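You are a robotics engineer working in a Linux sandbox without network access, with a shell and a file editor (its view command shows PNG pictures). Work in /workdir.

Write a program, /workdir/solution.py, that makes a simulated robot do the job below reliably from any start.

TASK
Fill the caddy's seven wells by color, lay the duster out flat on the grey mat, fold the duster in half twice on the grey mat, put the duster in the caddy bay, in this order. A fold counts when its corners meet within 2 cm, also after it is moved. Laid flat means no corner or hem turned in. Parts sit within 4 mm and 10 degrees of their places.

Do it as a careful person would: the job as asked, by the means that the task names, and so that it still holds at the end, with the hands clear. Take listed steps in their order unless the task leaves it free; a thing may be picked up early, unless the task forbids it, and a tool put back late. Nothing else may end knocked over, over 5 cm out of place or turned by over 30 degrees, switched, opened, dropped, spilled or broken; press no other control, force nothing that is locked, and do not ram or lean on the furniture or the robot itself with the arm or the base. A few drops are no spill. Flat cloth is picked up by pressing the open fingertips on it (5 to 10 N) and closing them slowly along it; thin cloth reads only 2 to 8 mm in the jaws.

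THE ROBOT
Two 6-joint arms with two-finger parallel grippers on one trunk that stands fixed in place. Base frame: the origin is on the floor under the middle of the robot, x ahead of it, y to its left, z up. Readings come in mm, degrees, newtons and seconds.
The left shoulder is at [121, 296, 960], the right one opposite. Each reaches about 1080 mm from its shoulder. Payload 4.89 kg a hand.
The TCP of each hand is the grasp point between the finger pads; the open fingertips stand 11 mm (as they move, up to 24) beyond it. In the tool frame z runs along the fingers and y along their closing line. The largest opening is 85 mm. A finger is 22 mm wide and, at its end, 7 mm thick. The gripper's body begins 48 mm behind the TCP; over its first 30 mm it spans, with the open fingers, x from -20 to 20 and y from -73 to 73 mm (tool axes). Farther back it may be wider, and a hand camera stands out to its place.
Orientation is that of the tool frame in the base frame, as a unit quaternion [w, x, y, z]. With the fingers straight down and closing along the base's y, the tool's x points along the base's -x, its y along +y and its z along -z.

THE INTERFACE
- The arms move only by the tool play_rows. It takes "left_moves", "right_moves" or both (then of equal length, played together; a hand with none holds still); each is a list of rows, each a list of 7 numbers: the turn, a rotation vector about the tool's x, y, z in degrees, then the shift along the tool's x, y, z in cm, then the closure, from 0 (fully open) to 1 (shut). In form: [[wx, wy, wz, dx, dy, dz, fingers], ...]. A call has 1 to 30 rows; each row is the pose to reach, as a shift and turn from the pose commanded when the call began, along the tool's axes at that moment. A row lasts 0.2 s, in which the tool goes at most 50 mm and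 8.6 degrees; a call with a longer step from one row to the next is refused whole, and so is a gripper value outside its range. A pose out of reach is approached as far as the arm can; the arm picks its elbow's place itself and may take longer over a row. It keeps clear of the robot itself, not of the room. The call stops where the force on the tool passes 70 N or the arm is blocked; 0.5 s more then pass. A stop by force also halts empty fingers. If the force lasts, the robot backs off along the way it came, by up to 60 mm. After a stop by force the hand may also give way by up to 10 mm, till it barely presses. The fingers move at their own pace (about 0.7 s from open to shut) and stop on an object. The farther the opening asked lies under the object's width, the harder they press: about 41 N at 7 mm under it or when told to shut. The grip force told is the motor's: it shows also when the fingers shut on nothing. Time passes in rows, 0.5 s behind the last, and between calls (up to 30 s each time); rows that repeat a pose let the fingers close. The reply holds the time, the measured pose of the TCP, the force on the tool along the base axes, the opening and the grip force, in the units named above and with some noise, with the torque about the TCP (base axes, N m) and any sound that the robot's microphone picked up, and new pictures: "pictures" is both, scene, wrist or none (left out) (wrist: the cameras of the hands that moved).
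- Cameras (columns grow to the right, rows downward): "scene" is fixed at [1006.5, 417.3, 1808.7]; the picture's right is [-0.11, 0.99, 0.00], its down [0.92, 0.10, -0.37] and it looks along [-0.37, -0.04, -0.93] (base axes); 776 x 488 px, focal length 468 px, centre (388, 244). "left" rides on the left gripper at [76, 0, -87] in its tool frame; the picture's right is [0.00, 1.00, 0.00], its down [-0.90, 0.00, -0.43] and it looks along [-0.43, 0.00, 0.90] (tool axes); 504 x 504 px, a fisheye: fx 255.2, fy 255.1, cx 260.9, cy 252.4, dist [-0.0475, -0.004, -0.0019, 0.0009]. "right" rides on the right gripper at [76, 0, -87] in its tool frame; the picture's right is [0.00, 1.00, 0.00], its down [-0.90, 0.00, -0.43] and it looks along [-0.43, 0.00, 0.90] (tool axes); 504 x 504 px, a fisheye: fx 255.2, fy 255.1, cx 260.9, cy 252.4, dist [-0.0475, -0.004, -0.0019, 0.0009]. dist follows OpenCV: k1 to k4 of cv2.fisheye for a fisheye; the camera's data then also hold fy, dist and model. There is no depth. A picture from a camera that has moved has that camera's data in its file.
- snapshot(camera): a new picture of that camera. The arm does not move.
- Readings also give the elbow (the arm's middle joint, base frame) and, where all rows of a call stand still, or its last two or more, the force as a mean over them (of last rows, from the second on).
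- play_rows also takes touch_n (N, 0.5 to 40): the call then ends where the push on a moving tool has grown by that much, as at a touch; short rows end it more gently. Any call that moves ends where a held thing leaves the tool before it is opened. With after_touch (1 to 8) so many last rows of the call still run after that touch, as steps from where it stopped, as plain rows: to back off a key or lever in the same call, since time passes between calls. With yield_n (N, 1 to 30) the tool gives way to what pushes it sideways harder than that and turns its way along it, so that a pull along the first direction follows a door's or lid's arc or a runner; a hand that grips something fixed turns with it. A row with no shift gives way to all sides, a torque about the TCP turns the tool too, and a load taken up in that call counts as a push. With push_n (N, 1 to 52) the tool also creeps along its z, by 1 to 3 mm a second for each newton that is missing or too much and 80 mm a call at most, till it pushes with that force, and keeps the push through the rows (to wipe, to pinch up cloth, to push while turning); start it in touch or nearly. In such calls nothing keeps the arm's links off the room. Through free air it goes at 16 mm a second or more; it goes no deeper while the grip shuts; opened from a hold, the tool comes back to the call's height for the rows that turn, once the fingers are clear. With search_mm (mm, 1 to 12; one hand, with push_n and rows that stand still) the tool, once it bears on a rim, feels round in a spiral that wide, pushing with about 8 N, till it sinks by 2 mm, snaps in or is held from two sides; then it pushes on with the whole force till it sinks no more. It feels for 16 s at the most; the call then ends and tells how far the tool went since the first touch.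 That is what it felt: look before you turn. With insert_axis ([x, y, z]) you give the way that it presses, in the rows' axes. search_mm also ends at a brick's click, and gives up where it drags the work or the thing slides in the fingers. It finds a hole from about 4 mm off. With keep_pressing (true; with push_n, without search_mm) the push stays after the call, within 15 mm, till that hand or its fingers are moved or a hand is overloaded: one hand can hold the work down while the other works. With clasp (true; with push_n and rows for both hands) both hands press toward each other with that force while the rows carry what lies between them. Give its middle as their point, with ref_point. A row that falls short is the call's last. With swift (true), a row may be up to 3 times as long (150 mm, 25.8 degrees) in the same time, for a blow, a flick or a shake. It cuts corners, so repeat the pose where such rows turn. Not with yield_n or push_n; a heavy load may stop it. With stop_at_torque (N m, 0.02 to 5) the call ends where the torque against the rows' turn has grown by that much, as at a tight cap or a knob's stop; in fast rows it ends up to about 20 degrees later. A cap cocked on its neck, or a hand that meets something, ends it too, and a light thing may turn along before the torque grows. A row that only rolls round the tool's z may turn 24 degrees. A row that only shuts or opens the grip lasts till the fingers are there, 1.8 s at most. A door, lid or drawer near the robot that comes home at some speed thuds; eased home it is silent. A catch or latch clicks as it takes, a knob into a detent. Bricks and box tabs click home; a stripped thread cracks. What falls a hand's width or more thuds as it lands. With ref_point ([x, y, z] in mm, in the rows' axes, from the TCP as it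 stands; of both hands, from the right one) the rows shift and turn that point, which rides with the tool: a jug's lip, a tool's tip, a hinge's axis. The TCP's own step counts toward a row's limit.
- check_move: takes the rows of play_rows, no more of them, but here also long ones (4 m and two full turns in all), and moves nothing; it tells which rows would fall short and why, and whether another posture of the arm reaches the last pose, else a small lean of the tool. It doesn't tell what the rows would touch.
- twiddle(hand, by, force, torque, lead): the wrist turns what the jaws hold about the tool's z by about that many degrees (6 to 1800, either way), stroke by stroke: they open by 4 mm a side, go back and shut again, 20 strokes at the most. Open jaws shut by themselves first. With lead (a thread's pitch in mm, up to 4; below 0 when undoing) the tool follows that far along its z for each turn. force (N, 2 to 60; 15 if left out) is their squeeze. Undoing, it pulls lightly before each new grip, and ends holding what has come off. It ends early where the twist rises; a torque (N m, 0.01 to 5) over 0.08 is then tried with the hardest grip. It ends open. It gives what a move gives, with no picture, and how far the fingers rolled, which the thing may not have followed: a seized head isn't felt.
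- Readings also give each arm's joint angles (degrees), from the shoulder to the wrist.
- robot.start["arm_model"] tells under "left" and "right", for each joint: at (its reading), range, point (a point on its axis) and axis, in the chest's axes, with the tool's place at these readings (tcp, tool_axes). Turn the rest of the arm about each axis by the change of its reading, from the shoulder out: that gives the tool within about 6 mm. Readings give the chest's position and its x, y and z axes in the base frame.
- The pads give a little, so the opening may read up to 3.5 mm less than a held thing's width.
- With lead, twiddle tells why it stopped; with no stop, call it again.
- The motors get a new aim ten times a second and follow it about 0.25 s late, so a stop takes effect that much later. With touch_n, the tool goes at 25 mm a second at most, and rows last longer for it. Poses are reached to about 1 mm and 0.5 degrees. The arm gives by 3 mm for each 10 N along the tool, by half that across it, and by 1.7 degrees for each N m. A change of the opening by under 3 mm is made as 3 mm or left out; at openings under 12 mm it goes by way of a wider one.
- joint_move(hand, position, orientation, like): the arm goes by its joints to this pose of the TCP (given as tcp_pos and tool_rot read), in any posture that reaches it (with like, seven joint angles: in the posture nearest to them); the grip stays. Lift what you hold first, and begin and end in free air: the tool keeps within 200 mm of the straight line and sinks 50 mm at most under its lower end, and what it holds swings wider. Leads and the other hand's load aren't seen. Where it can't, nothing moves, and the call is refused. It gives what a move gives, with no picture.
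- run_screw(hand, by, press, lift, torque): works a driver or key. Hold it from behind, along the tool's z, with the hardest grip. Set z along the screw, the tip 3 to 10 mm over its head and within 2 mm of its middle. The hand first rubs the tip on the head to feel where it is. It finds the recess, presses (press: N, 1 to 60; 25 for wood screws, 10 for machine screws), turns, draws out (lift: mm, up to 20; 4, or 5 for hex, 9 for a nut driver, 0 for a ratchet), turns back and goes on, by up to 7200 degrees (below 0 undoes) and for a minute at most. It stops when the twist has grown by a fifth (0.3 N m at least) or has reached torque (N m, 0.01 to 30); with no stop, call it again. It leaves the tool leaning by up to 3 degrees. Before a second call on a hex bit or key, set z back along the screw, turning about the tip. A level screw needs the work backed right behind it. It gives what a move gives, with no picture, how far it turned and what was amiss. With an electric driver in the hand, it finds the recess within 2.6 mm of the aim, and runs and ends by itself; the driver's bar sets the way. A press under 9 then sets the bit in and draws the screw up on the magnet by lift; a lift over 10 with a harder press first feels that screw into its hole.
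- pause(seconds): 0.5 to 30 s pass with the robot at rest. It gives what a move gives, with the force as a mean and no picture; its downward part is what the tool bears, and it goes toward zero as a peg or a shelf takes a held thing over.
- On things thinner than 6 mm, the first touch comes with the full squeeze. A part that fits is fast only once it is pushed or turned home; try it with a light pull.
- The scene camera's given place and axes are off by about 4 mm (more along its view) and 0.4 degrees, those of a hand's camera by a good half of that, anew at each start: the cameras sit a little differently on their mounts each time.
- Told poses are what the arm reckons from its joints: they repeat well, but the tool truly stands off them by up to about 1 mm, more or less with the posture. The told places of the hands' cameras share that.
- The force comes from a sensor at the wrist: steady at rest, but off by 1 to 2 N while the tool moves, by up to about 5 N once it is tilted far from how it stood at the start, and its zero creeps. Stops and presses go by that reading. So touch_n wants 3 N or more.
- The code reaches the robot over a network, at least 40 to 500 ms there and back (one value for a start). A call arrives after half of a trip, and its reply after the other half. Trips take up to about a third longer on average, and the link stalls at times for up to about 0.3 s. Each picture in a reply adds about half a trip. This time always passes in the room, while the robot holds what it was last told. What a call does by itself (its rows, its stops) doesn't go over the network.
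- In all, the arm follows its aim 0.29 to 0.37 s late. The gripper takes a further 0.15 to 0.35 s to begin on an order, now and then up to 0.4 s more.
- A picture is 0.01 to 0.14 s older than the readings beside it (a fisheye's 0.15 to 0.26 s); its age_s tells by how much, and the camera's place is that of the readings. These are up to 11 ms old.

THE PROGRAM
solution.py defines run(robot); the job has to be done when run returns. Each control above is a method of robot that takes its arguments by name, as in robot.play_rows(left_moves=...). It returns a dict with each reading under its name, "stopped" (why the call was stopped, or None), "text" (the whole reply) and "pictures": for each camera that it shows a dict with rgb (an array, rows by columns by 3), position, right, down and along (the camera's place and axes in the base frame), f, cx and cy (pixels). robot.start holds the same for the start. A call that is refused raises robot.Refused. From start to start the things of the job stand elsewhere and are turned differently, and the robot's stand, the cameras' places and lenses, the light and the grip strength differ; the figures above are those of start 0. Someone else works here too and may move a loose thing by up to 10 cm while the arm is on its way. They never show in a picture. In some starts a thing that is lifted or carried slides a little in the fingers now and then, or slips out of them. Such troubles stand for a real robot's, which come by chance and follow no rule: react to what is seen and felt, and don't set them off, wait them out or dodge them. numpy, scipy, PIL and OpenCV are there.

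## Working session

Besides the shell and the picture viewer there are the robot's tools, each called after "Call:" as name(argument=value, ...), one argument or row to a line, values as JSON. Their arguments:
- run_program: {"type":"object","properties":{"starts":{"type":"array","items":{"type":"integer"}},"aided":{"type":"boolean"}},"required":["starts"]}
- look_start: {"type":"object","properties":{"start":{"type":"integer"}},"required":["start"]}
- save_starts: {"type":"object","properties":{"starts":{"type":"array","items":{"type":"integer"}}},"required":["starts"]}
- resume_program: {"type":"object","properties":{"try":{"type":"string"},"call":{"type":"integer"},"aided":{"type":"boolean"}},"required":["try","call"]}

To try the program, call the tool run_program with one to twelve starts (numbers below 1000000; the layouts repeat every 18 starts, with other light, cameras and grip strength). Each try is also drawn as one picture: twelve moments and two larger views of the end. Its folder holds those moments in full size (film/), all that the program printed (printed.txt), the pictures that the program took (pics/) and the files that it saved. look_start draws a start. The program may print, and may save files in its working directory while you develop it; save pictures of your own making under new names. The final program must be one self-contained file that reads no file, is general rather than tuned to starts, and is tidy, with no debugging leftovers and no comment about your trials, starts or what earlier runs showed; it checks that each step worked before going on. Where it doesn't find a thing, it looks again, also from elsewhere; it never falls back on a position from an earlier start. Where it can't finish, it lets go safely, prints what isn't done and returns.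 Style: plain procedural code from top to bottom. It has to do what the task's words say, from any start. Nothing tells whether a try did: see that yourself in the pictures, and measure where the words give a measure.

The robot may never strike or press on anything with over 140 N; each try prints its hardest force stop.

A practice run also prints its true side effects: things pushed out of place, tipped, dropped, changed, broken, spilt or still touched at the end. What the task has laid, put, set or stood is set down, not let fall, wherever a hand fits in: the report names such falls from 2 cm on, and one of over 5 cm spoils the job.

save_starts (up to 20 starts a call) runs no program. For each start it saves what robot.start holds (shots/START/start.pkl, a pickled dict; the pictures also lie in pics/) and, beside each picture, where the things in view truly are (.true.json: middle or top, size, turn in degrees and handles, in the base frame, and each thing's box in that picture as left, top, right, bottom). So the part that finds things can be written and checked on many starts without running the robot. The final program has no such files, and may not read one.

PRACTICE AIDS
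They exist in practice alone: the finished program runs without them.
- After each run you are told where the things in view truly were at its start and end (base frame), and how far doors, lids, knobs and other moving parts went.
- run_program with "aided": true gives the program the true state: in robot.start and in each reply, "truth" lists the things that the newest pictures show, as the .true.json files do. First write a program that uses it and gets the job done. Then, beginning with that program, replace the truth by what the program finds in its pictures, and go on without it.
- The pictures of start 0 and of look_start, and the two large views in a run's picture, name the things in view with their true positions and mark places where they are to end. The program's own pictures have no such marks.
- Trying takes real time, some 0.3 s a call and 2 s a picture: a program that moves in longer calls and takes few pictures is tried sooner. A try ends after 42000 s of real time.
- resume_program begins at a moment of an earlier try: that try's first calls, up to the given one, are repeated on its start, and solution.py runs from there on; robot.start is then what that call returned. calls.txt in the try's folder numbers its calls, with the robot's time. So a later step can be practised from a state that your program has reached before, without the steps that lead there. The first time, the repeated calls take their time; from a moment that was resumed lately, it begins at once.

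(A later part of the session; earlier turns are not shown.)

Call:
run_program(
  starts=[222,223,224,225,226,227,228,229,230,231,232,233],
  aided=true,
)

```text
start 222: the program ran to its end; ended at 1146 s after 467 calls; force stops 0; side effects: none; picture: runs/159_start222/film.png
truly, at the start (base frame, mm): paint pot middle [918.0, -287.0, 746.0], turned 0.0 degrees; paint pot middle [859.0, -245.0, 746.0], turned -91.0 degrees; paint pot middle [976.0, -399.0, 746.0], turned 124.0 degrees; wax stick middle [851.0, -353.0, 745.0], turned -121.0 degrees; wax stick middle [915.0, -385.0, 745.0], turned 36.0 degrees; wax stick middle [990.0, -343.0, 745.0], turned 77.0 degrees; wax stick middle [832.0, -303.0, 745.0], turned -73.0 degrees; duster middle [671.0, -317.0, 735.0], its own corners [[634.0, -251.0, 721.0], [564.0, -301.0, 721.0], [776.0, -351.0, 721.0], [789.0, -227.0, 722.0]], 37% lying open; grey mat top [798.0, -25.0, 722.0], turned -90.0 degrees; caddy bay top [686.0, -533.0, 726.0], turned -90.0 degrees; touch-up caddy middle [748.0, -533.0, 738.0], turned -90.0 degrees
truly, at the end (base frame, mm): paint pot middle [881.0, -464.0, 752.0], turned -11.0 degrees; paint pot middle [881.0, -533.0, 752.0], turned -109.0 degrees; paint pot middle [880.0, -601.0, 752.0], turned 123.0 degrees; wax stick middle [817.0, -458.0, 751.0], turned -127.0 degrees; wax stick middle [817.0, -508.0, 751.0], turned 29.0 degrees; wax stick middle [817.0, -559.0, 751.0], turned 58.0 degrees; wax stick middle [817.0, -607.0, 751.0], turned -90.0 degrees; duster middle [683.0, -533.0, 729.0], its own corners [[757.0, -468.0, 727.0], [747.0, -462.0, 740.0], [752.0, -460.0, 730.0], [754.0, -467.0, 727.0]], 27% lying open; grey mat top [798.0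, -25.0, 722.0], turned -90.0 degrees; caddy bay top [686.0, -532.0, 726.0], turned -90.0 degrees; touch-up caddy middle [748.0, -533.0, 738.0], turned -90.0 degrees

start 223: the program ran to its end; ended at 1306 s after 591 calls; force stops 0; side effects: none; picture: runs/159_start223/film.png
truly, at the start (base frame, mm): paint pot middle [1065.0, -389.0, 746.0], turned -119.0 degrees; paint pot middle [873.0, -339.0, 746.0], turned -111.0 degrees; paint pot middle [923.0, -250.0, 746.0], turned -110.0 degrees; wax stick middle [970.0, -359.0, 745.0], turned -23.0 degrees; wax stick middle [861.0, -268.0, 745.0], turned -41.0 degrees; wax stick middle [998.0, -273.0, 745.0], turned -60.0 degrees; wax stick middle [943.0, -404.0, 745.0], turned -59.0 degrees; duster middle [674.0, -317.0, 735.0], its own corners [[637.0, -254.0, 721.0], [563.0, -313.0, 721.0], [805.0, -355.0, 721.0], [771.0, -225.0, 726.0]], 34% lying open; grey mat top [798.0, -25.0, 722.0], turned -90.0 degrees; caddy bay top [686.0, -533.0, 726.0], turned -90.0 degrees; work shorts middle [768.0, 330.0, 746.0], its own corners (two of the hem, then the upper outer ends) [[845.0, 302.0, 721.0], [668.0, 294.0, 721.0], [779.0, 334.0, 741.0], [789.0, 305.0, 748.0]], the middle of its top edge [840.0, 289.0, 744.0], 21% lying open
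truly, at the end (base frame, mm): paint pot middle [881.0, -464.0, 752.0], turned -142.0 degrees; paint pot middle [881.0, -531.0, 752.0], turned -122.0 degrees; paint pot middle [882.0, -600.0, 752.0], turned -134.0 degrees; wax stick middle [815.0, -458.0, 751.0], turned -34.0 degrees; wax stick middle [817.0, -507.0, 751.0], turned -160.0 degrees; wax stick middle [817.0, -557.0, 751.0], turned -78.0 degrees; wax stick middle [818.0, -607.0, 751.0], turned -72.0 degrees; duster middle [842.0, -18.0, 726.0], its own corners [[812.0, -109.0, 731.0], [954.0, 131.0, 726.0], [693.0, 87.0, 723.0], [761.0, -185.0, 727.0]], 66% lying open; grey mat top [798.0, -25.0, 722.0], turned -90.0 degrees; caddy bay top [686.0, -533.0, 726.0], turned -90.0 degrees
Not done: laying the duster flat, folding it twice and putting it in the bay (the duster does not lie flat)

start 224: the program ran to its end; ended at 1433 s after 528 calls; force stops 0; side effects: none; picture: runs/159_start224/film.png
truly, at the start (base frame, mm): paint pot middle [954.0, 484.0, 746.0], turned 107.0 degrees; paint pot middle [877.0, 432.0, 746.0], turned 144.0 degrees; paint pot middle [829.0, 476.0, 746.0], turned -65.0 degrees; wax stick middle [841.0, 364.0, 745.0], turned 125.0 degrees; wax stick middle [800.0, 432.0, 745.0], turned -42.0 degrees; wax stick middle [1023.0, 472.0, 745.0], turned 164.0 degrees; wax stick middle [812.0, 393.0, 745.0], turned -44.0 degrees; duster middle [708.0, 234.0, 736.0], its own corners [[627.0, 238.0, 721.0], [631.0, 159.0, 721.0], [794.0, 302.0, 721.0], [736.0, 354.0, 722.0]], 32% lying open; grey mat top [582.0, 547.0, 722.0], turned -45.0 degrees; caddy bay top [862.0, 108.0, 726.0], turned -45.0 degrees
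truly, at the end (base frame, mm): paint pot middle [951.0, 294.0, 752.0], turned 95.0 degrees; paint pot middle [1000.0, 245.0, 752.0], turned 132.0 degrees; paint pot middle [1047.0, 197.0, 752.0], turned -84.0 degrees; wax stick middle [900.0, 253.0, 751.0], turned 119.0 degrees; wax stick middle [935.0, 219.0, 751.0], turned -54.0 degrees; wax stick middle [972.0, 183.0, 751.0], turned 134.0 degrees; wax stick middle [1007.0, 147.0, 751.0], turned -62.0 degrees; duster middle [585.0, 381.0, 729.0], its own corners [[497.0, 390.0, 724.0], [487.0, 390.0, 726.0], [491.0, 362.0, 725.0], [493.0, 383.0, 725.0]], 24% lying open; grey mat top [582.0, 547.0, 722.0], turned -45.0 degrees; caddy bay top [862.0, 108.0, 726.0], turned -45.0 degrees; folded work shorts middle [71.0, 1007.0, 744.0], turned -44.0 degrees; folded work shorts middle [63.0, 1006.0, 728.0], turned -46.0 degrees; work shorts middle [310.0, 776.0, 746.0], its own corners (two of the hem, then the upper outer ends) [[384.0, 811.0, 721.0], [265.0, 680.0, 721.0], [314.0, 787.0, 741.0], [342.0, 773.0, 748.0]], the middle of its top edge [389.0, 798.0, 744.0], 21% lying open
Not done: laying the duster flat, folding it twice and putting it in the bay (the duster does not lie flat)

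start 225: the program ran to its end; ended at 519 s after 252 calls; force stops 0; side effects: none; picture: runs/159_start225/film.png
truly, at the start (base frame, mm): paint pot middle [837.0, -380.0, 746.0], turned 84.0 degrees; paint pot middle [1025.0, -562.0, 746.0], turned 155.0 degrees; paint pot middle [904.0, -407.0, 746.0], turned 91.0 degrees; wax stick middle [984.0, -450.0, 745.0], turned -4.0 degrees; wax stick middle [886.0, -360.0, 745.0], turned -100.0 degrees; wax stick middle [1026.0, -389.0, 745.0], turned -118.0 degrees; wax stick middle [878.0, -458.0, 745.0], turned -95.0 degrees; duster middle [693.0, -421.0, 735.0], its own corners [[646.0, -349.0, 721.0], [598.0, -427.0, 720.0], [822.0, -448.0, 721.0], [801.0, -345.0, 722.0]], 34% lying open; grey mat top [798.0, -125.0, 722.0], turned -90.0 degrees; caddy bay top [686.0, -633.0, 726.0], turned -90.0 degrees; work shorts middle [768.0, 230.0, 746.0], its own corners (two of the hem, then the upper outer ends) [[845.0, 202.0, 721.0], [668.0, 194.0, 721.0], [779.0, 234.0, 741.0], [789.0, 205.0, 748.0]], the middle of its top edge [840.0, 189.0, 744.0], 21% lying open; touch-up caddy middle [748.0, -633.0, 738.0], turned -90.0 degrees
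truly, at the end (base frame, mm): paint pot middle [880.0, -565.0, 752.0], turned 60.0 degrees; paint pot middle [880.0, -632.0, 752.0], turned 149.0 degrees; paint pot middle [880.0, -702.0, 752.0], turned 63.0 degrees; wax stick middle [816.0, -558.0, 751.0], turned -16.0 degrees; wax stick middle [815.0, -608.0, 751.0], turned -118.0 degrees; wax stick middle [817.0, -659.0, 751.0], turned -136.0 degrees; wax stick middle [816.0, -708.0, 751.0], turned -125.0 degrees; duster middle [688.0, -633.0, 729.0], its own corners [[768.0, -579.0, 727.0], [763.0, -575.0, 728.0], [766.0, -568.0, 728.0], [766.0, -570.0, 731.0]], 26% lying open; grey mat top [798.0, -125.0, 722.0], turned -90.0 degrees; caddy bay top [686.0, -633.0, 726.0], turned -90.0 degrees

start 226: the program ran to its end; ended at 1033 s after 493 calls; force stops 0; side effects: none; picture: runs/159_start226/film.png
truly, at the start (base frame, mm): paint pot middle [1065.0, -381.0, 746.0], turned 90.0 degrees; paint pot middle [1067.0, -164.0, 746.0], turned -118.0 degrees; paint pot middle [944.0, -281.0, 746.0], turned -90.0 degrees; wax stick middle [845.0, -281.0, 745.0], turned -37.0 degrees; wax stick middle [864.0, -209.0, 745.0], turned -16.0 degrees; wax stick middle [821.0, -357.0, 745.0], turned 4.0 degrees; wax stick middle [968.0, -348.0, 745.0], turned -57.0 degrees; duster middle [652.0, -273.0, 734.0], its own corners [[615.0, -212.0, 721.0], [559.0, -262.0, 720.0], [769.0, -301.0, 721.0], [726.0, -175.0, 721.0]], 34% lying open; grey mat top [798.0, 25.0, 722.0], turned -90.0 degrees; caddy bay top [686.0, -483.0, 726.0], turned -90.0 degrees; touch-up caddy middle [748.0, -483.0, 738.0], turned -90.0 degrees
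truly, at the end (base frame, mm): paint pot middle [880.0, -415.0, 752.0], turned 72.0 degrees; paint pot middle [880.0, -484.0, 752.0], turned -161.0 degrees; paint pot middle [880.0, -551.0, 752.0], turned -108.0 degrees; wax stick middle [816.0, -408.0, 751.0], turned -49.0 degrees; wax stick middle [816.0, -457.0, 751.0], turned -33.0 degrees; wax stick middle [816.0, -508.0, 751.0], turned -8.0 degrees; wax stick middle [816.0, -558.0, 751.0], turned -76.0 degrees; duster middle [684.0, -480.0, 729.0], its own corners [[754.0, -408.0, 740.0], [752.0, -412.0, 727.0], [749.0, -410.0, 735.0], [752.0, -408.0, 738.0]], 26% lying open; grey mat top [798.0, 25.0, 722.0], turned -90.0 degrees; caddy bay top [686.0, -483.0, 726.0], turned -90.0 degrees; touch-up caddy middle [748.0, -483.0, 738.0], turned -90.0 degrees

start 227: the program ran to its end; ended at 1081 s after 461 calls; force stops 0; side effects: none; picture: runs/159_start227/film.png
truly, at the start (base frame, mm): paint pot middle [878.0, 428.0, 746.0], turned -40.0 degrees; paint pot middle [924.0, 493.0, 746.0], turned 109.0 degrees; paint pot middle [976.0, 416.0, 746.0], turned 28.0 degrees; wax stick middle [830.0, 451.0, 745.0], turned 123.0 degrees; wax stick middle [1029.0, 340.0, 745.0], turned 178.0 degrees; wax stick middle [796.0, 419.0, 745.0], turned 172.0 degrees; wax stick middle [864.0, 327.0, 745.0], turned -44.0 degrees; duster middle [693.0, 249.0, 733.0], its own corners [[626.0, 272.0, 721.0], [609.0, 181.0, 721.0], [793.0, 318.0, 722.0], [709.0, 378.0, 722.0]], 37% lying open; grey mat top [582.0, 547.0, 722.0], turned -45.0 degrees; caddy bay top [862.0, 108.0, 726.0], turned -45.0 degrees
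truly, at the end (base frame, mm): paint pot middle [951.0, 295.0, 752.0], turned -52.0 degrees; paint pot middle [1000.0, 246.0, 752.0], turned 97.0 degrees; paint pot middle [1048.0, 198.0, 752.0], turned 23.0 degrees; wax stick middle [901.0, 254.0, 751.0], turned 113.0 degrees; wax stick middle [936.0, 219.0, 751.0], turned 166.0 degrees; wax stick middle [971.0, 183.0, 751.0], turned 171.0 degrees; wax stick middle [1007.0, 148.0, 751.0], turned -56.0 degrees; duster middle [861.0, 111.0, 729.0], its own corners [[857.0, 210.0, 729.0], [861.0, 206.0, 735.0], [873.0, 211.0, 727.0], [870.0, 208.0, 728.0]], 26% lying open; grey mat top [582.0, 547.0, 722.0], turned -45.0 degrees; caddy bay top [862.0, 108.0, 726.0], turned -45.0 degrees; folded work shorts middle [71.0, 1007.0, 744.0], turned -44.0 degrees; folded work shorts middle [63.0, 1006.0, 728.0], turned -46.0 degrees; work shorts middle [310.0, 776.0, 746.0], its own corners (two of the hem, then the upper outer ends) [[384.0, 811.0, 721.0], [265.0, 680.0, 721.0], [314.0, 787.0, 741.0], [342.0, 773.0, 748.0]], the middle of its top edge [389.0, 798.0, 744.0], 21% lying open

start 228: the program ran to its end; ended at 1375 s after 514 calls; force stops 0; side effects: none; picture: runs/159_start228/film.png
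truly, at the start (base frame, mm): paint pot middle [1041.0, -430.0, 746.0], turned -14.0 degrees; paint pot middle [968.0, -416.0, 746.0], turned 100.0 degrees; paint pot middle [967.0, -336.0, 746.0], turned -107.0 degrees; wax stick middle [985.0, -276.0, 745.0], turned -5.0 degrees; wax stick middle [842.0, -351.0, 745.0], turned -118.0 degrees; wax stick middle [900.0, -352.0, 745.0], turned 67.0 degrees; wax stick middle [842.0, -272.0, 745.0], turned -175.0 degrees; duster middle [660.0, -335.0, 734.0], its own corners [[606.0, -266.0, 721.0], [552.0, -324.0, 721.0], [778.0, -352.0, 722.0], [774.0, -263.0, 722.0]], 36% lying open; grey mat top [798.0, -25.0, 722.0], turned -90.0 degrees; caddy bay top [686.0, -533.0, 726.0], turned -90.0 degrees; touch-up caddy middle [748.0, -533.0, 738.0], turned -90.0 degrees
truly, at the end (base frame, mm): paint pot middle [880.0, -464.0, 752.0], turned -24.0 degrees; paint pot middle [880.0, -532.0, 752.0], turned 95.0 degrees; paint pot middle [881.0, -601.0, 752.0], turned -124.0 degrees; wax stick middle [816.0, -458.0, 751.0], turned -18.0 degrees; wax stick middle [817.0, -508.0, 751.0], turned -130.0 degrees; wax stick middle [816.0, -557.0, 751.0], turned 48.0 degrees; wax stick middle [816.0, -607.0, 751.0], turned 161.0 degrees; duster middle [739.0, -22.0, 724.0], its own corners [[870.0, 136.0, 723.0], [891.0, -146.0, 729.0], [607.0, -175.0, 731.0], [593.0, 93.0, 733.0]], 95% lying open; grey mat top [798.0, -25.0, 722.0], turned -90.0 degrees; caddy bay top [686.0, -533.0, 726.0], turned -90.0 degrees; touch-up caddy middle [748.0, -533.0, 738.0], turned -90.0 degrees
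Not done: laying the duster flat, folding it twice and putting it in the bay (the duster does not lie flat)

start 229: the program ran to its end; ended at 1376 s after 599 calls; force stops 0; side effects: none; picture: runs/159_start229/film.png
truly, at the start (base frame, mm): paint pot middle [918.0, 485.0, 746.0], turned 63.0 degrees; paint pot middle [1021.0, 385.0, 746.0], turned 161.0 degrees; paint pot middle [913.0, 379.0, 746.0], turned 136.0 degrees; wax stick middle [815.0, 363.0, 745.0], turned -50.0 degrees; wax stick middle [863.0, 449.0, 745.0], turned 92.0 degrees; wax stick middle [769.0, 385.0, 745.0], turned -51.0 degrees; wax stick middle [809.0, 424.0, 745.0], turned -178.0 degrees; duster middle [693.0, 235.0, 735.0], its own corners [[622.0, 258.0, 721.0], [614.0, 168.0, 720.0], [805.0, 282.0, 722.0], [725.0, 358.0, 722.0]], 35% lying open; grey mat top [582.0, 547.0, 722.0], turned -45.0 degrees; caddy bay top [862.0, 108.0, 726.0], turned -45.0 degrees
truly, at the end (base frame, mm): paint pot middle [952.0, 294.0, 752.0], turned 51.0 degrees; paint pot middle [999.0, 245.0, 752.0], turned 149.0 degrees; paint pot middle [1048.0, 198.0, 752.0], turned 130.0 degrees; wax stick middle [901.0, 254.0, 751.0], turned -56.0 degrees; wax stick middle [937.0, 219.0, 751.0], turned 74.0 degrees; wax stick middle [972.0, 182.0, 751.0], turned -69.0 degrees; wax stick middle [1008.0, 147.0, 751.0], turned 163.0 degrees; duster middle [861.0, 109.0, 729.0], its own corners [[859.0, 209.0, 734.0], [856.0, 206.0, 731.0], [855.0, 206.0, 727.0], [860.0, 206.0, 727.0]], 26% lying open; grey mat top [582.0, 547.0, 722.0], turned -45.0 degrees; caddy bay top [862.0, 108.0, 726.0], turned -45.0 degrees; folded work shorts middle [71.0, 1007.0, 744.0],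 turned -44.0 degrees; folded work shorts middle [63.0, 1006.0, 728.0], turned -46.0 degrees; work shorts middle [310.0, 776.0, 746.0], its own corners (two of the hem, then the upper outer ends) [[384.0, 811.0, 721.0], [265.0, 680.0, 721.0], [314.0, 787.0, 741.0], [342.0, 773.0, 748.0]], the middle of its top edge [389.0, 798.0, 744.0], 21% lying open

start 230: the program ran to its end; ended at 1457 s after 607 calls; force stops 0; side effects: none; picture: runs/159_start230/film.png
truly, at the start (base frame, mm): paint pot middle [988.0, -287.0, 746.0], turned 8.0 degrees; paint pot middle [1055.0, -306.0, 746.0], turned -9.0 degrees; paint pot middle [923.0, -250.0, 746.0], turned -110.0 degrees; wax stick middle [827.0, -295.0, 745.0], turned -34.0 degrees; wax stick middle [942.0, -407.0, 745.0], turned 156.0 degrees; wax stick middle [900.0, -335.0, 745.0], turned -41.0 degrees; wax stick middle [866.0, -264.0, 745.0], turned -91.0 degrees; duster middle [675.0, -315.0, 734.0], its own corners [[666.0, -255.0, 721.0], [585.0, -308.0, 720.0], [796.0, -339.0, 721.0], [762.0, -219.0, 725.0]], 34% lying open; grey mat top [798.0, -25.0, 722.0], turned -90.0 degrees; caddy bay top [686.0, -533.0, 726.0], turned -90.0 degrees; touch-up caddy middle [748.0, -533.0, 738.0], turned -90.0 degrees
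truly, at the end (base frame, mm): paint pot middle [881.0, -465.0, 752.0], turned 2.0 degrees; paint pot middle [880.0, -532.0, 752.0], turned -32.0 degrees; paint pot middle [881.0, -600.0, 752.0], turned -134.0 degrees; wax stick middle [816.0, -457.0, 751.0], turned -45.0 degrees; wax stick middle [816.0, -507.0, 751.0], turned 151.0 degrees; wax stick middle [816.0, -557.0, 751.0], turned -59.0 degrees; wax stick middle [817.0, -609.0, 751.0], turned -116.0 degrees; duster middle [684.0, -532.0, 729.0], its own corners [[749.0, -463.0, 728.0], [740.0, -476.0, 729.0], [753.0, -480.0, 750.0], [754.0, -464.0, 727.0]], 26% lying open; grey mat top [798.0, -25.0, 722.0], turned -90.0 degrees; caddy bay top [686.0, -533.0, 726.0], turned -90.0 degrees

start 231: the program ran to its end; ended at 550 s after 267 calls; force stops 0; side effects: none; picture: runs/159_start231/film.png
truly, at the start (base frame, mm): paint pot middle [890.0, -378.0, 746.0], turned -28.0 degrees; paint pot middle [978.0, -368.0, 746.0], turned 137.0 degrees; paint pot middle [961.0, -300.0, 746.0], turned 168.0 degrees; wax stick middle [1068.0, -219.0, 745.0], turned 138.0 degrees; wax stick middle [936.0, -242.0, 745.0], turned -168.0 degrees; wax stick middle [1013.0, -471.0, 745.0], turned -151.0 degrees; wax stick middle [836.0, -300.0, 745.0], turned -41.0 degrees; duster middle [681.0, -345.0, 735.0], its own corners [[651.0, -284.0, 721.0], [570.0, -345.0, 721.0], [791.0, -365.0, 721.0], [773.0, -251.0, 722.0]], 35% lying open; grey mat top [798.0, -25.0, 722.0], turned -90.0 degrees; caddy bay top [686.0, -533.0, 726.0], turned -90.0 degrees; touch-up caddy middle [748.0, -533.0, 738.0], turned -90.0 degrees
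truly, at the end (base frame, mm): paint pot middle [881.0, -464.0, 752.0], turned -34.0 degrees; paint pot middle [880.0, -532.0, 752.0], turned 125.0 degrees; paint pot middle [881.0, -601.0, 752.0], turned 150.0 degrees; wax stick middle [817.0, -457.0, 751.0], turned 120.0 degrees; wax stick middle [817.0, -508.0, 751.0], turned 174.0 degrees; wax stick middle [817.0, -557.0, 751.0], turned -163.0 degrees; wax stick middle [817.0, -607.0, 751.0], turned -65.0 degrees; duster middle [688.0, -530.0, 729.0], its own corners [[765.0, -467.0, 727.0], [758.0, -464.0, 727.0], [764.0, -464.0, 727.0], [764.0, -462.0, 732.0]], 26% lying open; grey mat top [798.0, -25.0, 722.0], turned -90.0 degrees; caddy bay top [686.0, -533.0, 726.0], turned -90.0 degrees; touch-up caddy middle [748.0, -533.0, 738.0], turned -90.0 degrees

start 232: the program ran to its end; ended at 1299 s after 489 calls; force stops 0; side effects: none; picture: runs/159_start232/film.png
truly, at the start (base frame, mm): paint pot middle [891.0, -264.0, 746.0], turned 147.0 degrees; paint pot middle [972.0, -308.0, 746.0], turned -97.0 degrees; paint pot middle [1021.0, -219.0, 746.0], turned 138.0 degrees; wax stick middle [950.0, -381.0, 745.0], turned -38.0 degrees; wax stick middle [960.0, -441.0, 745.0], turned 1.0 degrees; wax stick middle [875.0, -202.0, 745.0], turned -125.0 degrees; wax stick middle [955.0, -223.0, 745.0], turned -73.0 degrees; duster middle [698.0, -271.0, 735.0], its own corners [[681.0, -230.0, 721.0], [599.0, -257.0, 721.0], [819.0, -298.0, 721.0], [796.0, -195.0, 721.0]], 33% lying open; grey mat top [798.0, 25.0, 722.0], turned -90.0 degrees; caddy bay top [686.0, -483.0, 726.0], turned -90.0 degrees; touch-up caddy middle [748.0, -483.0, 738.0], turned -90.0 degrees
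truly, at the end (base frame, mm): paint pot middle [881.0, -414.0, 752.0], turned 135.0 degrees; paint pot middle [879.0, -482.0, 752.0], turned -109.0 degrees; paint pot middle [881.0, -551.0, 752.0], turned 120.0 degrees; wax stick middle [816.0, -408.0, 751.0], turned -44.0 degrees; wax stick middle [816.0, -458.0, 751.0], turned 1.0 degrees; wax stick middle [816.0, -508.0, 751.0], turned -152.0 degrees; wax stick middle [816.0, -558.0, 751.0], turned -97.0 degrees; duster middle [687.0, -482.0, 729.0], its own corners [[757.0, -410.0, 728.0], [757.0, -412.0, 729.0], [760.0, -415.0, 727.0], [745.0, -427.0, 729.0]], 27% lying open; grey mat top [798.0, 25.0, 722.0], turned -90.0 degrees; caddy bay top [686.0, -483.0, 726.0], turned -90.0 degrees; touch-up caddy middle [748.0, -483.0, 738.0], turned -90.0 degrees

start 233: the program ran to its end; ended at 924 s after 498 calls; force stops 0; side effects: tu caddy tipped; tu caddy on the floor; tu trim on the floor; tu island on the floor; tu maple on the floor; tu cherry on the floor; picture: runs/159_start233/film.png
truly, at the start (base frame, mm): paint pot middle [833.0, 389.0, 746.0], turned -99.0 degrees; paint pot middle [912.0, 368.0, 746.0], turned 2.0 degrees; paint pot middle [917.0, 500.0, 746.0], turned -123.0 degrees; wax stick middle [863.0, 464.0, 745.0], turned -153.0 degrees; wax stick middle [904.0, 440.0, 745.0], turned -104.0 degrees; wax stick middle [1037.0, 457.0, 745.0], turned 47.0 degrees; wax stick middle [991.0, 475.0, 745.0], turned 53.0 degrees; duster middle [696.0, 246.0, 734.0], its own corners [[641.0, 277.0, 721.0], [607.0, 188.0, 721.0], [794.0, 305.0, 722.0], [713.0, 374.0, 722.0]], 35% lying open; grey mat top [582.0, 547.0, 722.0], turned -45.0 degrees; caddy bay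 top [862.0, 108.0, 726.0], turned -45.0 degrees
truly, at the end (base frame, mm): paint pot middle [588.0, 204.0, 19.0], turned 75.0 degrees; paint pot middle [450.0, -77.0, 19.0], turned 132.0 degrees; paint pot middle [403.0, 653.0, 741.0], turned -71.0 degrees; wax stick middle [309.0, -104.0, 10.0], turned -173.0 degrees; wax stick middle [449.0, 575.0, 732.0], turned -176.0 degrees; wax stick middle [649.0, -19.0, 10.0], turned -133.0 degrees; duster middle [812.0, 268.0, 726.0], its own corners [[740.0, 222.0, 721.0], [855.0, 131.0, 721.0], [814.0, 399.0, 721.0], [707.0, 349.0, 722.0]], 40% lying open; grey mat top [582.0, 547.0, 722.0], turned -45.0 degrees; caddy bay top [99.0, 648.0, 30.0], turned -36.0 degrees; folded work shorts middle [71.0, 1007.0, 744.0], turned -44.0 degrees; folded work shorts middle [63.0, 1006.0, 728.0], turned -46.0 degrees; work shorts middle [310.0, 777.0, 745.0], its own corners (two of the hem, then the upper outer ends) [[384.0, 811.0, 721.0], [265.0, 680.0, 721.0], [314.0, 787.0, 741.0], [342.0, 773.0, 748.0]], the middle of its top edge [389.0, 799.0, 744.0], 21% lying open
Not done: filling the caddy's wells; laying the duster flat, folding it twice and putting it in the bay (1 of the wells are not filled)
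```

```bash
cd /workdir; ls runs | tail -14; ls runs/159_start233; cat runs/159_start233/printed.txt | head -50; echo; head -c 9000 runs/159_start233/log.txt
```

```text
157_start221
158_start212
159_start222
159_start223
159_start224
159_start225
159_start226
159_start227
159_start228
159_start229
159_start230
159_start231
159_start232
159_start233
calls.txt
film
film.png
log.txt
pics
printed.txt
solution.py
Not done: filling the caddy's wells; laying the duster flat, folding it twice and putting it in the bay (1 of the wells are not filled)

   0 mat 0.95
   6 true_up right 0.68 1.0
  13 true_up left 1.03 4.0
  15 sight_caddy 0.85 [495.   47.5] 0.0
  15 read_caddy 7 [496.24  45.41] -0.28 11.3
  17 sight_caddy 0.92 [491.24  42.91] 0.0
  17 read_caddy 7 [491.3   43.15] -0.11 0.0
  17 labels [[190, 213, 213], [61, 120, 93], [30, 71, 122], [187, 183, 94], [107, 42, 33], [71, 53, 28], [3, 7, 9]]
  20 survey 19 [(0, '|', [273, 70], -0.81, -0.28), (1, '|', [343, 109], -0.61, -0.33), (2, '|', [255, 206], -0.66, 0), (3, '|', [242, 143], -0.92, -0.56), (4, '|', [287, 154], -0.86, -0.45), (5, '|', [368, 258], -0.89, -0.6), (6, '|', [323, 238], -0.8, -0.26)]
  20  plan 0 [ 0.4 12.   6.  35. ]
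  25  close [274.43  69.37] 18.9 0.97
  25   colour 0 [0.02 0.57 1.04  inf  inf  inf  inf]
  25   seen-true along,left [ 0.5 -0.1]
  34  well [1.83 1.1 ] 19.85 0.99
  39  peck [0. 0.] 726.7 38.8
  42  plan 3 [ 0.4 18.   6.  35. ]
  44  close [242.58 143.54] 8.9 0.85
  44   colour 3 [ inf  inf  inf 0.02 0.78 0.45 1.16]
  44   seen-true along,left [ 0.3 -0.2]
  54  well [ 0.23 -0.14] 10.03 0.96
  59  peck [0. 0.] 726.1 19.2
  62  plan 4 [ 0.3 18.   0.  35. ]
  65  close [288.76 155.57] 8.9 1.0
  65   colour 4 [ inf  inf  inf 0.73 0.08 0.44 1.13]
  65   seen-true along,left [ 0.5 -0.3]
  75  well [-0.1   0.07] 10.05 0.94
  80  peck [0. 0.] 726.0 19.2
  83  plan 1 [ 0.3 12.   6.  35. ]
  86  close [345.13 110.73] 18.8 0.89
  86   colour 1 [0.51 0.04 0.78  inf  inf  inf  inf]
  86   seen-true along,left [0.5 0.3]
  97  well [-0.11  0.13] 19.71 1.0
 102  peck [0. 0.] 726.1 39.2
 105  plan 2 [ 0.9 18.   6.  35. ]
 110  close [255.09 207.85] 18.6 1.0
 110   colour 2 [0.93 0.75 0.1   inf  inf  inf  inf]
 110   seen-true along,left [0.3 0.5]
 122  well [ 0.04 -0.05] 19.75 0.89
 128  peck [0. 0.] 726.5 38.8
 131  plan 6 [ 0.4 18.   0.  35. ]
 134  close [324.85 241.89] 8.8 1.0
 134   colour 6 [ inf  inf  inf 1.13 1.28 0.96 0.19]
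 134   seen-true along,left [-0.2  0.1]
 144  well [ 0.25 -0.13] 10.18 0.97
 149  peck [0. 0.] 725.8 18.8
 153  plan 5 [ 1. 24.  0. 35.]
 156  close [371.05 262.57] 9.0 1.0
 156   colour 5 [ inf  inf  inf 0.49 0.53 0.09 0.82]
 156   seen-true along,left [1.1 0.6]
 163 SHORT stopped in row 3 (left hand): the held thing left the tool; the comman []
 163 LOST 5 [366.13 260.72 834.3 ] 0.0
 163   parts [(39, [425, 86, 752], 0), (39, [494, 85, 752], 0), (39, [561, 85, 752], 0), (19, [417, 22, 751], 0), (19, [468, 21, 751], 0), (19, [331, 274, 730], 90), (19, [569, 22, 751], 0)]
 166 survey 71 [(5, '_', [329, 270], -0.85, -0.28)]
 166  plan 5 [ 2.1 36.   0.  35. ]
 174  close [318.61 278.52] 7.3 0.54
 174  lying 1.0 [330.65 275.58] 162.5
 174   colour 5 [ inf  inf  inf 0.42 0.53 0.12 0.84]
 174  lying grip [ 10.8  90.    0.  -18.   50. ]
 206  close [ -62.6  -105.29] 8.1 0.21
 206  lying 1.0 [-72. -93.] 137.5
 206   colour 5 [ inf  inf  inf 0.29 0.52 0.2  0.93]
 228   parts [(39, [425, 86, 752], 0), (39, [494, 85, 752], 0), (39, [561, 85, 752], 0), (19, [417, 22, 751], 0), (19, [468, 21, 751], 0), (19, [-73, -93, 747], 0), (19, [569, 22, 751], 0)]
 228  plan 5 [ 0.3 48.   0.  35. ]
 233  close [-71.43 -92.53] 9.1 1.0
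 233   colour 5 [ inf  inf  inf 0.28 0.56 0.25 0.96]
 233   seen-true along,left [ 1.1 -0.7]
 241 SHORT stopped in row 3 (left hand): the held thing left the tool; the comman []
 241 LOST 5 [  1.78 -80.46 834.9 ] 0.0
 241   parts [(39, [425, 86, 752], 0), (39, [494, 85, 752], 0), (39, [561, 85, 752], 0), (19, [417, 22, 751], 0), (19, [468, 21, 751], 0), (19, [-61, -92, 747], 0), (19, [569, 22, 751], 0)]
 244 survey 69 [(5, '|', [393, 104], -0.26, -0.25)]
 244  plan 5 [ 0.4  6.   0.  35. ]
 252  close [403.22 104.39] 8.9 0.39
 252  lying 0.76 [397.65  84.58] 90.0
 252  lying 0.66 [414.65 109.58] 10.0
 255 survey 150 [(5, '_', [516, -1], -0.48, -0.45)]
 255  plan 5 [ 0.3  0.   0.  35. ]
 264  close [507.38  -2.02] 7.7 0.49
 264  lying 0.94 [515.65  -2.42] -2.5
 264   colour 5 [ inf  inf  inf 0.5  0.52 0.07 0.82]
 264  lying grip [ 5.4  0.   0.  12.  19. ]
 274 SHORT stopped in row 3 (left hand): the held thing left the tool; the comman []
 274 LOST 5 [515.71  -2.26 824.8 ] 0.0
 274   parts [(39, [426, 86, 752], 0), (39, [493, 86, 752], 0), (39, [562, 85, 752], 0), (19, [419, 22, 751], 0), (19, [469, 21, 751], 1), (19, [569, 22, 751], 0)]
 278 survey 61 []
 286 survey 152 [(5, '_', [518, 0], -0.48, -0.44)]
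 286  plan 5 [ 0.3  0.   0.  35. ]
 295  close [508.14  -1.72] 7.8 0.44
 295  lying 0.93 [517.65  -2.42] 0.0
 295   colour 5 [ inf  inf  inf 0.46 0.5  0.03 0.88]
 295  lying grip [ 5.4  0.   0.  12.  19. ]
 302 SHORT stopped in row 1 (left hand): the held thing left the tool; the comman []
 304 LOST 5 [517.4   -2.83 831.5 ] 0.0
 304   parts [(39, [426, 86, 752], 0), (39, [494, 85, 752], 0), (39, [563, 84, 752], 0), (19, [419, 22, 751], 0), (19, [468, 20, 751], 0), (19, [569, 22, 751], 0)]
 307 survey 70 [(5, '_', [388, 47], -0.33, -0.3)]
 307  plan 5 [ 0.2  6.   0.  35. ]
 315  close [400.66  51.52] 7.9 0.39
 315  lying 0.68 [385.65  30.58] 90.0
 315   colour 5 [ inf  inf  inf 0.84 1.11 0.77 0.38]
 315  lying 0.51 [409.65  35.58] 0.0
 315  lying 0.48 [392.65  48.58] 70.0
 318 survey 154 [(5, '_', [438, -201], -0.45, -0.43)]
 318  plan 5 [  0.4 354.    0.   35. ]
 327  close [ 422.86 -200.58] 7.5 0.47
 327  lying 0.82 [ 424.65 -198.42] -5.0
 327   colour 5 [ inf  inf  inf 0.49 0.71 0.28 0.68]
 327  lying grip [ 2.4  0.   0.   0.  19. ]
 338 LOST 5 [ 423.38 -198.68  811.9 ] 10.0
 338   parts [(39, [448, 89, 757], 11), (39, [516, 83, 757], 11), (39, [584, 78, 757], 11), (19, [437, 27, 767], 11), (19, [486, 23, 767], 11), (19, [-61, -92, 747], 0), (19, [586, 13, 767], 11)]
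 340 SHORT stopped in row 9 (left hand): the held thing left the tool; the comman []
 341 survey 135 [(5, '_', [332, 154], -0.75, -0.6)]
 341  plan 5 [ 0.3 12.   0.  35. ]
 350  close [342.14 154.17] 7.9 0.56
 350   colour 5 [ inf  inf  inf 0.42 0.49 0.06 0.81]
 350  lying 0.94 [329.65 151.58] 5.0
 350   colour 5 [ inf  inf  inf 0.41 0.49 0.07 0.9 ]
 350  lying grip [ 2.4  0.   0.   0.  19. ]
 359 LOST 5 [329.11 151.29 832.1 ] 0.0
 359   parts [(39, [226, 226, 752], 0), (39, [293, 236, 752], 0), (39, [361, 244, 752], 0), (19, [227, 163, 752], 0), (19, [277, 170, 752], 0), (19, [-61, -92, 747], 0), (19, [376, 181, 752], 0)]
 362 survey 131 [(5, '|', [277, 171], -0.6, -0.52)]
 362  plan 5 [ 0.1 18.   0.  35. ]
 370  close [277.83 169.61] 10.0 0.82
 370   colour 5 [ inf  inf  inf 0.71 0.09 0.43 1.13]
 370  lying 0.76 [290.65 172.58] 12.5
 370   colour 5 [ inf  inf  inf 0.4  0.24 0.42 0.87]
 370  lying 0.68 [272.65 173.58] 120.0
 370   colour 5 [ inf  inf  inf 0.43 0.12 0.34 0.81]
 370  lying 0.67 [288.65 152.58] 20.0
 370   colour 5 [ inf  inf  inf 0.45 0.5  0.45 0.87]
 370  lying grip [ 2.4  0.   0.   0.  19. ]
 377 LOST 5 [288.66 152.46 860.9 ] 0.0
 377   parts [(39, [226, 226, 752], 0), (39, [293, 236, 752], 0), (39, [361, 244, 752], 0), (19, [227, 163, 752], 0), (19, [277, 170, 752], 0), (19, [-61, -92, 747], 0), (19, [376, 181, 752], 0)]
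 381 survey 136 [(5, '_', [333, 152], -0.73, -0.59)]
 381  plan 5 [ 0.3 12.   0.  35. ]
 389  close [318.39 150.93] 7.7 0.43
 389  lying 0.93 [327.65 153.58] 5.0
 389   colour 5 [ inf  inf  inf 0.41 0.48 0.07 0.91]
 389  lying grip [ 2.4  0.   0.   0.  19. ]
 398 LOST 5 [327.98 153.7  832.8 ] 0.0
 398   parts [(39, [226, 226, 752], 0), (39, [293, 236, 752], 0), (39, [361, 244, 752], 0), (19, [227, 163, 752], 0), (19, [277, 170, 752], 0), (19, [-61, -92, 747], 0), (19, [376, 181, 752], 0)]
 401 survey 146 [(5, '|', [277, 171], -0.58, -0.55)]
 401  plan 5 [ 0.1 18.   0.  35. ]
 409  close [277.81 170.02] 9.7 0.79
 409   colour 5 [ inf  inf  inf 0.73 0.09 0.43 1.12]
 409  lying 0.7 [273.65 173.58] 120.0
 409   colour 5 [ inf  inf  inf 0.45 0.12 0.33 0.8 ]
 409  lying 0.67 [288.65 162.58] 152.5
 409   colour 5 [ inf  inf  inf 0.46 0.14 0.42 0.88]
 409  lying 0.57 [273.65 155.58] 45.0
 412 survey 146 [(5, '_', [292, -54], -0.5, -0.46)]
 412  plan 5 [ 0.3  6.   0.  35. ]
 422  close [302.52 -51.46] 7.7 0.42
 422  lying 0.76 [287.65 -53.42] 7.5
 422   colour 5 [ inf  inf  inf 0.42 0.68 0.23 0.74]
 422  lying grip [ 2.4  0.   0.   0.  19. ]
 431 LOST 5 [287.76 -53.59 813.2 ] 10.4
 431   parts [(39, [222, 228, 757], 11), (39, [289, 237, 757], 11), (39, [357, 247, 757], 11), (19, [223, 164, 768], 11), (19, [273, 172, 768], 11), (19, [-61, -92, 747], 0), (19, [372, 185, 768], 11)]
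 435 SHORT stopped in row 1 (left hand): the held thing left the tool; the comman []
 435 survey 148 [(5, '_', [230, 188], -0.82, -0.55)]
 435  plan 5 [ 0.3 24.   0.  35. ]
 444  close [228.59 196.08] 8.6 0.82
 444   colour 5 [ inf  inf  inf 1.05 1.02 0.74 0.25]
 444  lying 0.95 [236.65 175.58] 22.5
 444   colour 5 [ inf  inf  inf 0.36 0.49 0.1  0.89]
 444  lying grip [ 2.4  0.   0.   0.  19. ]
 453 LOST 5 [236.64 175.28 833.1 ] 0.0
 453   parts [(39, [116, 217, 755], 1), (39, [177, 244, 754], 1), (39, [241, 274, 753], 1), (19, [135, 156, 754], 1), (19, [181, 176, 753], 1), (19, [-61, -92, 747], 0), (19, 
```

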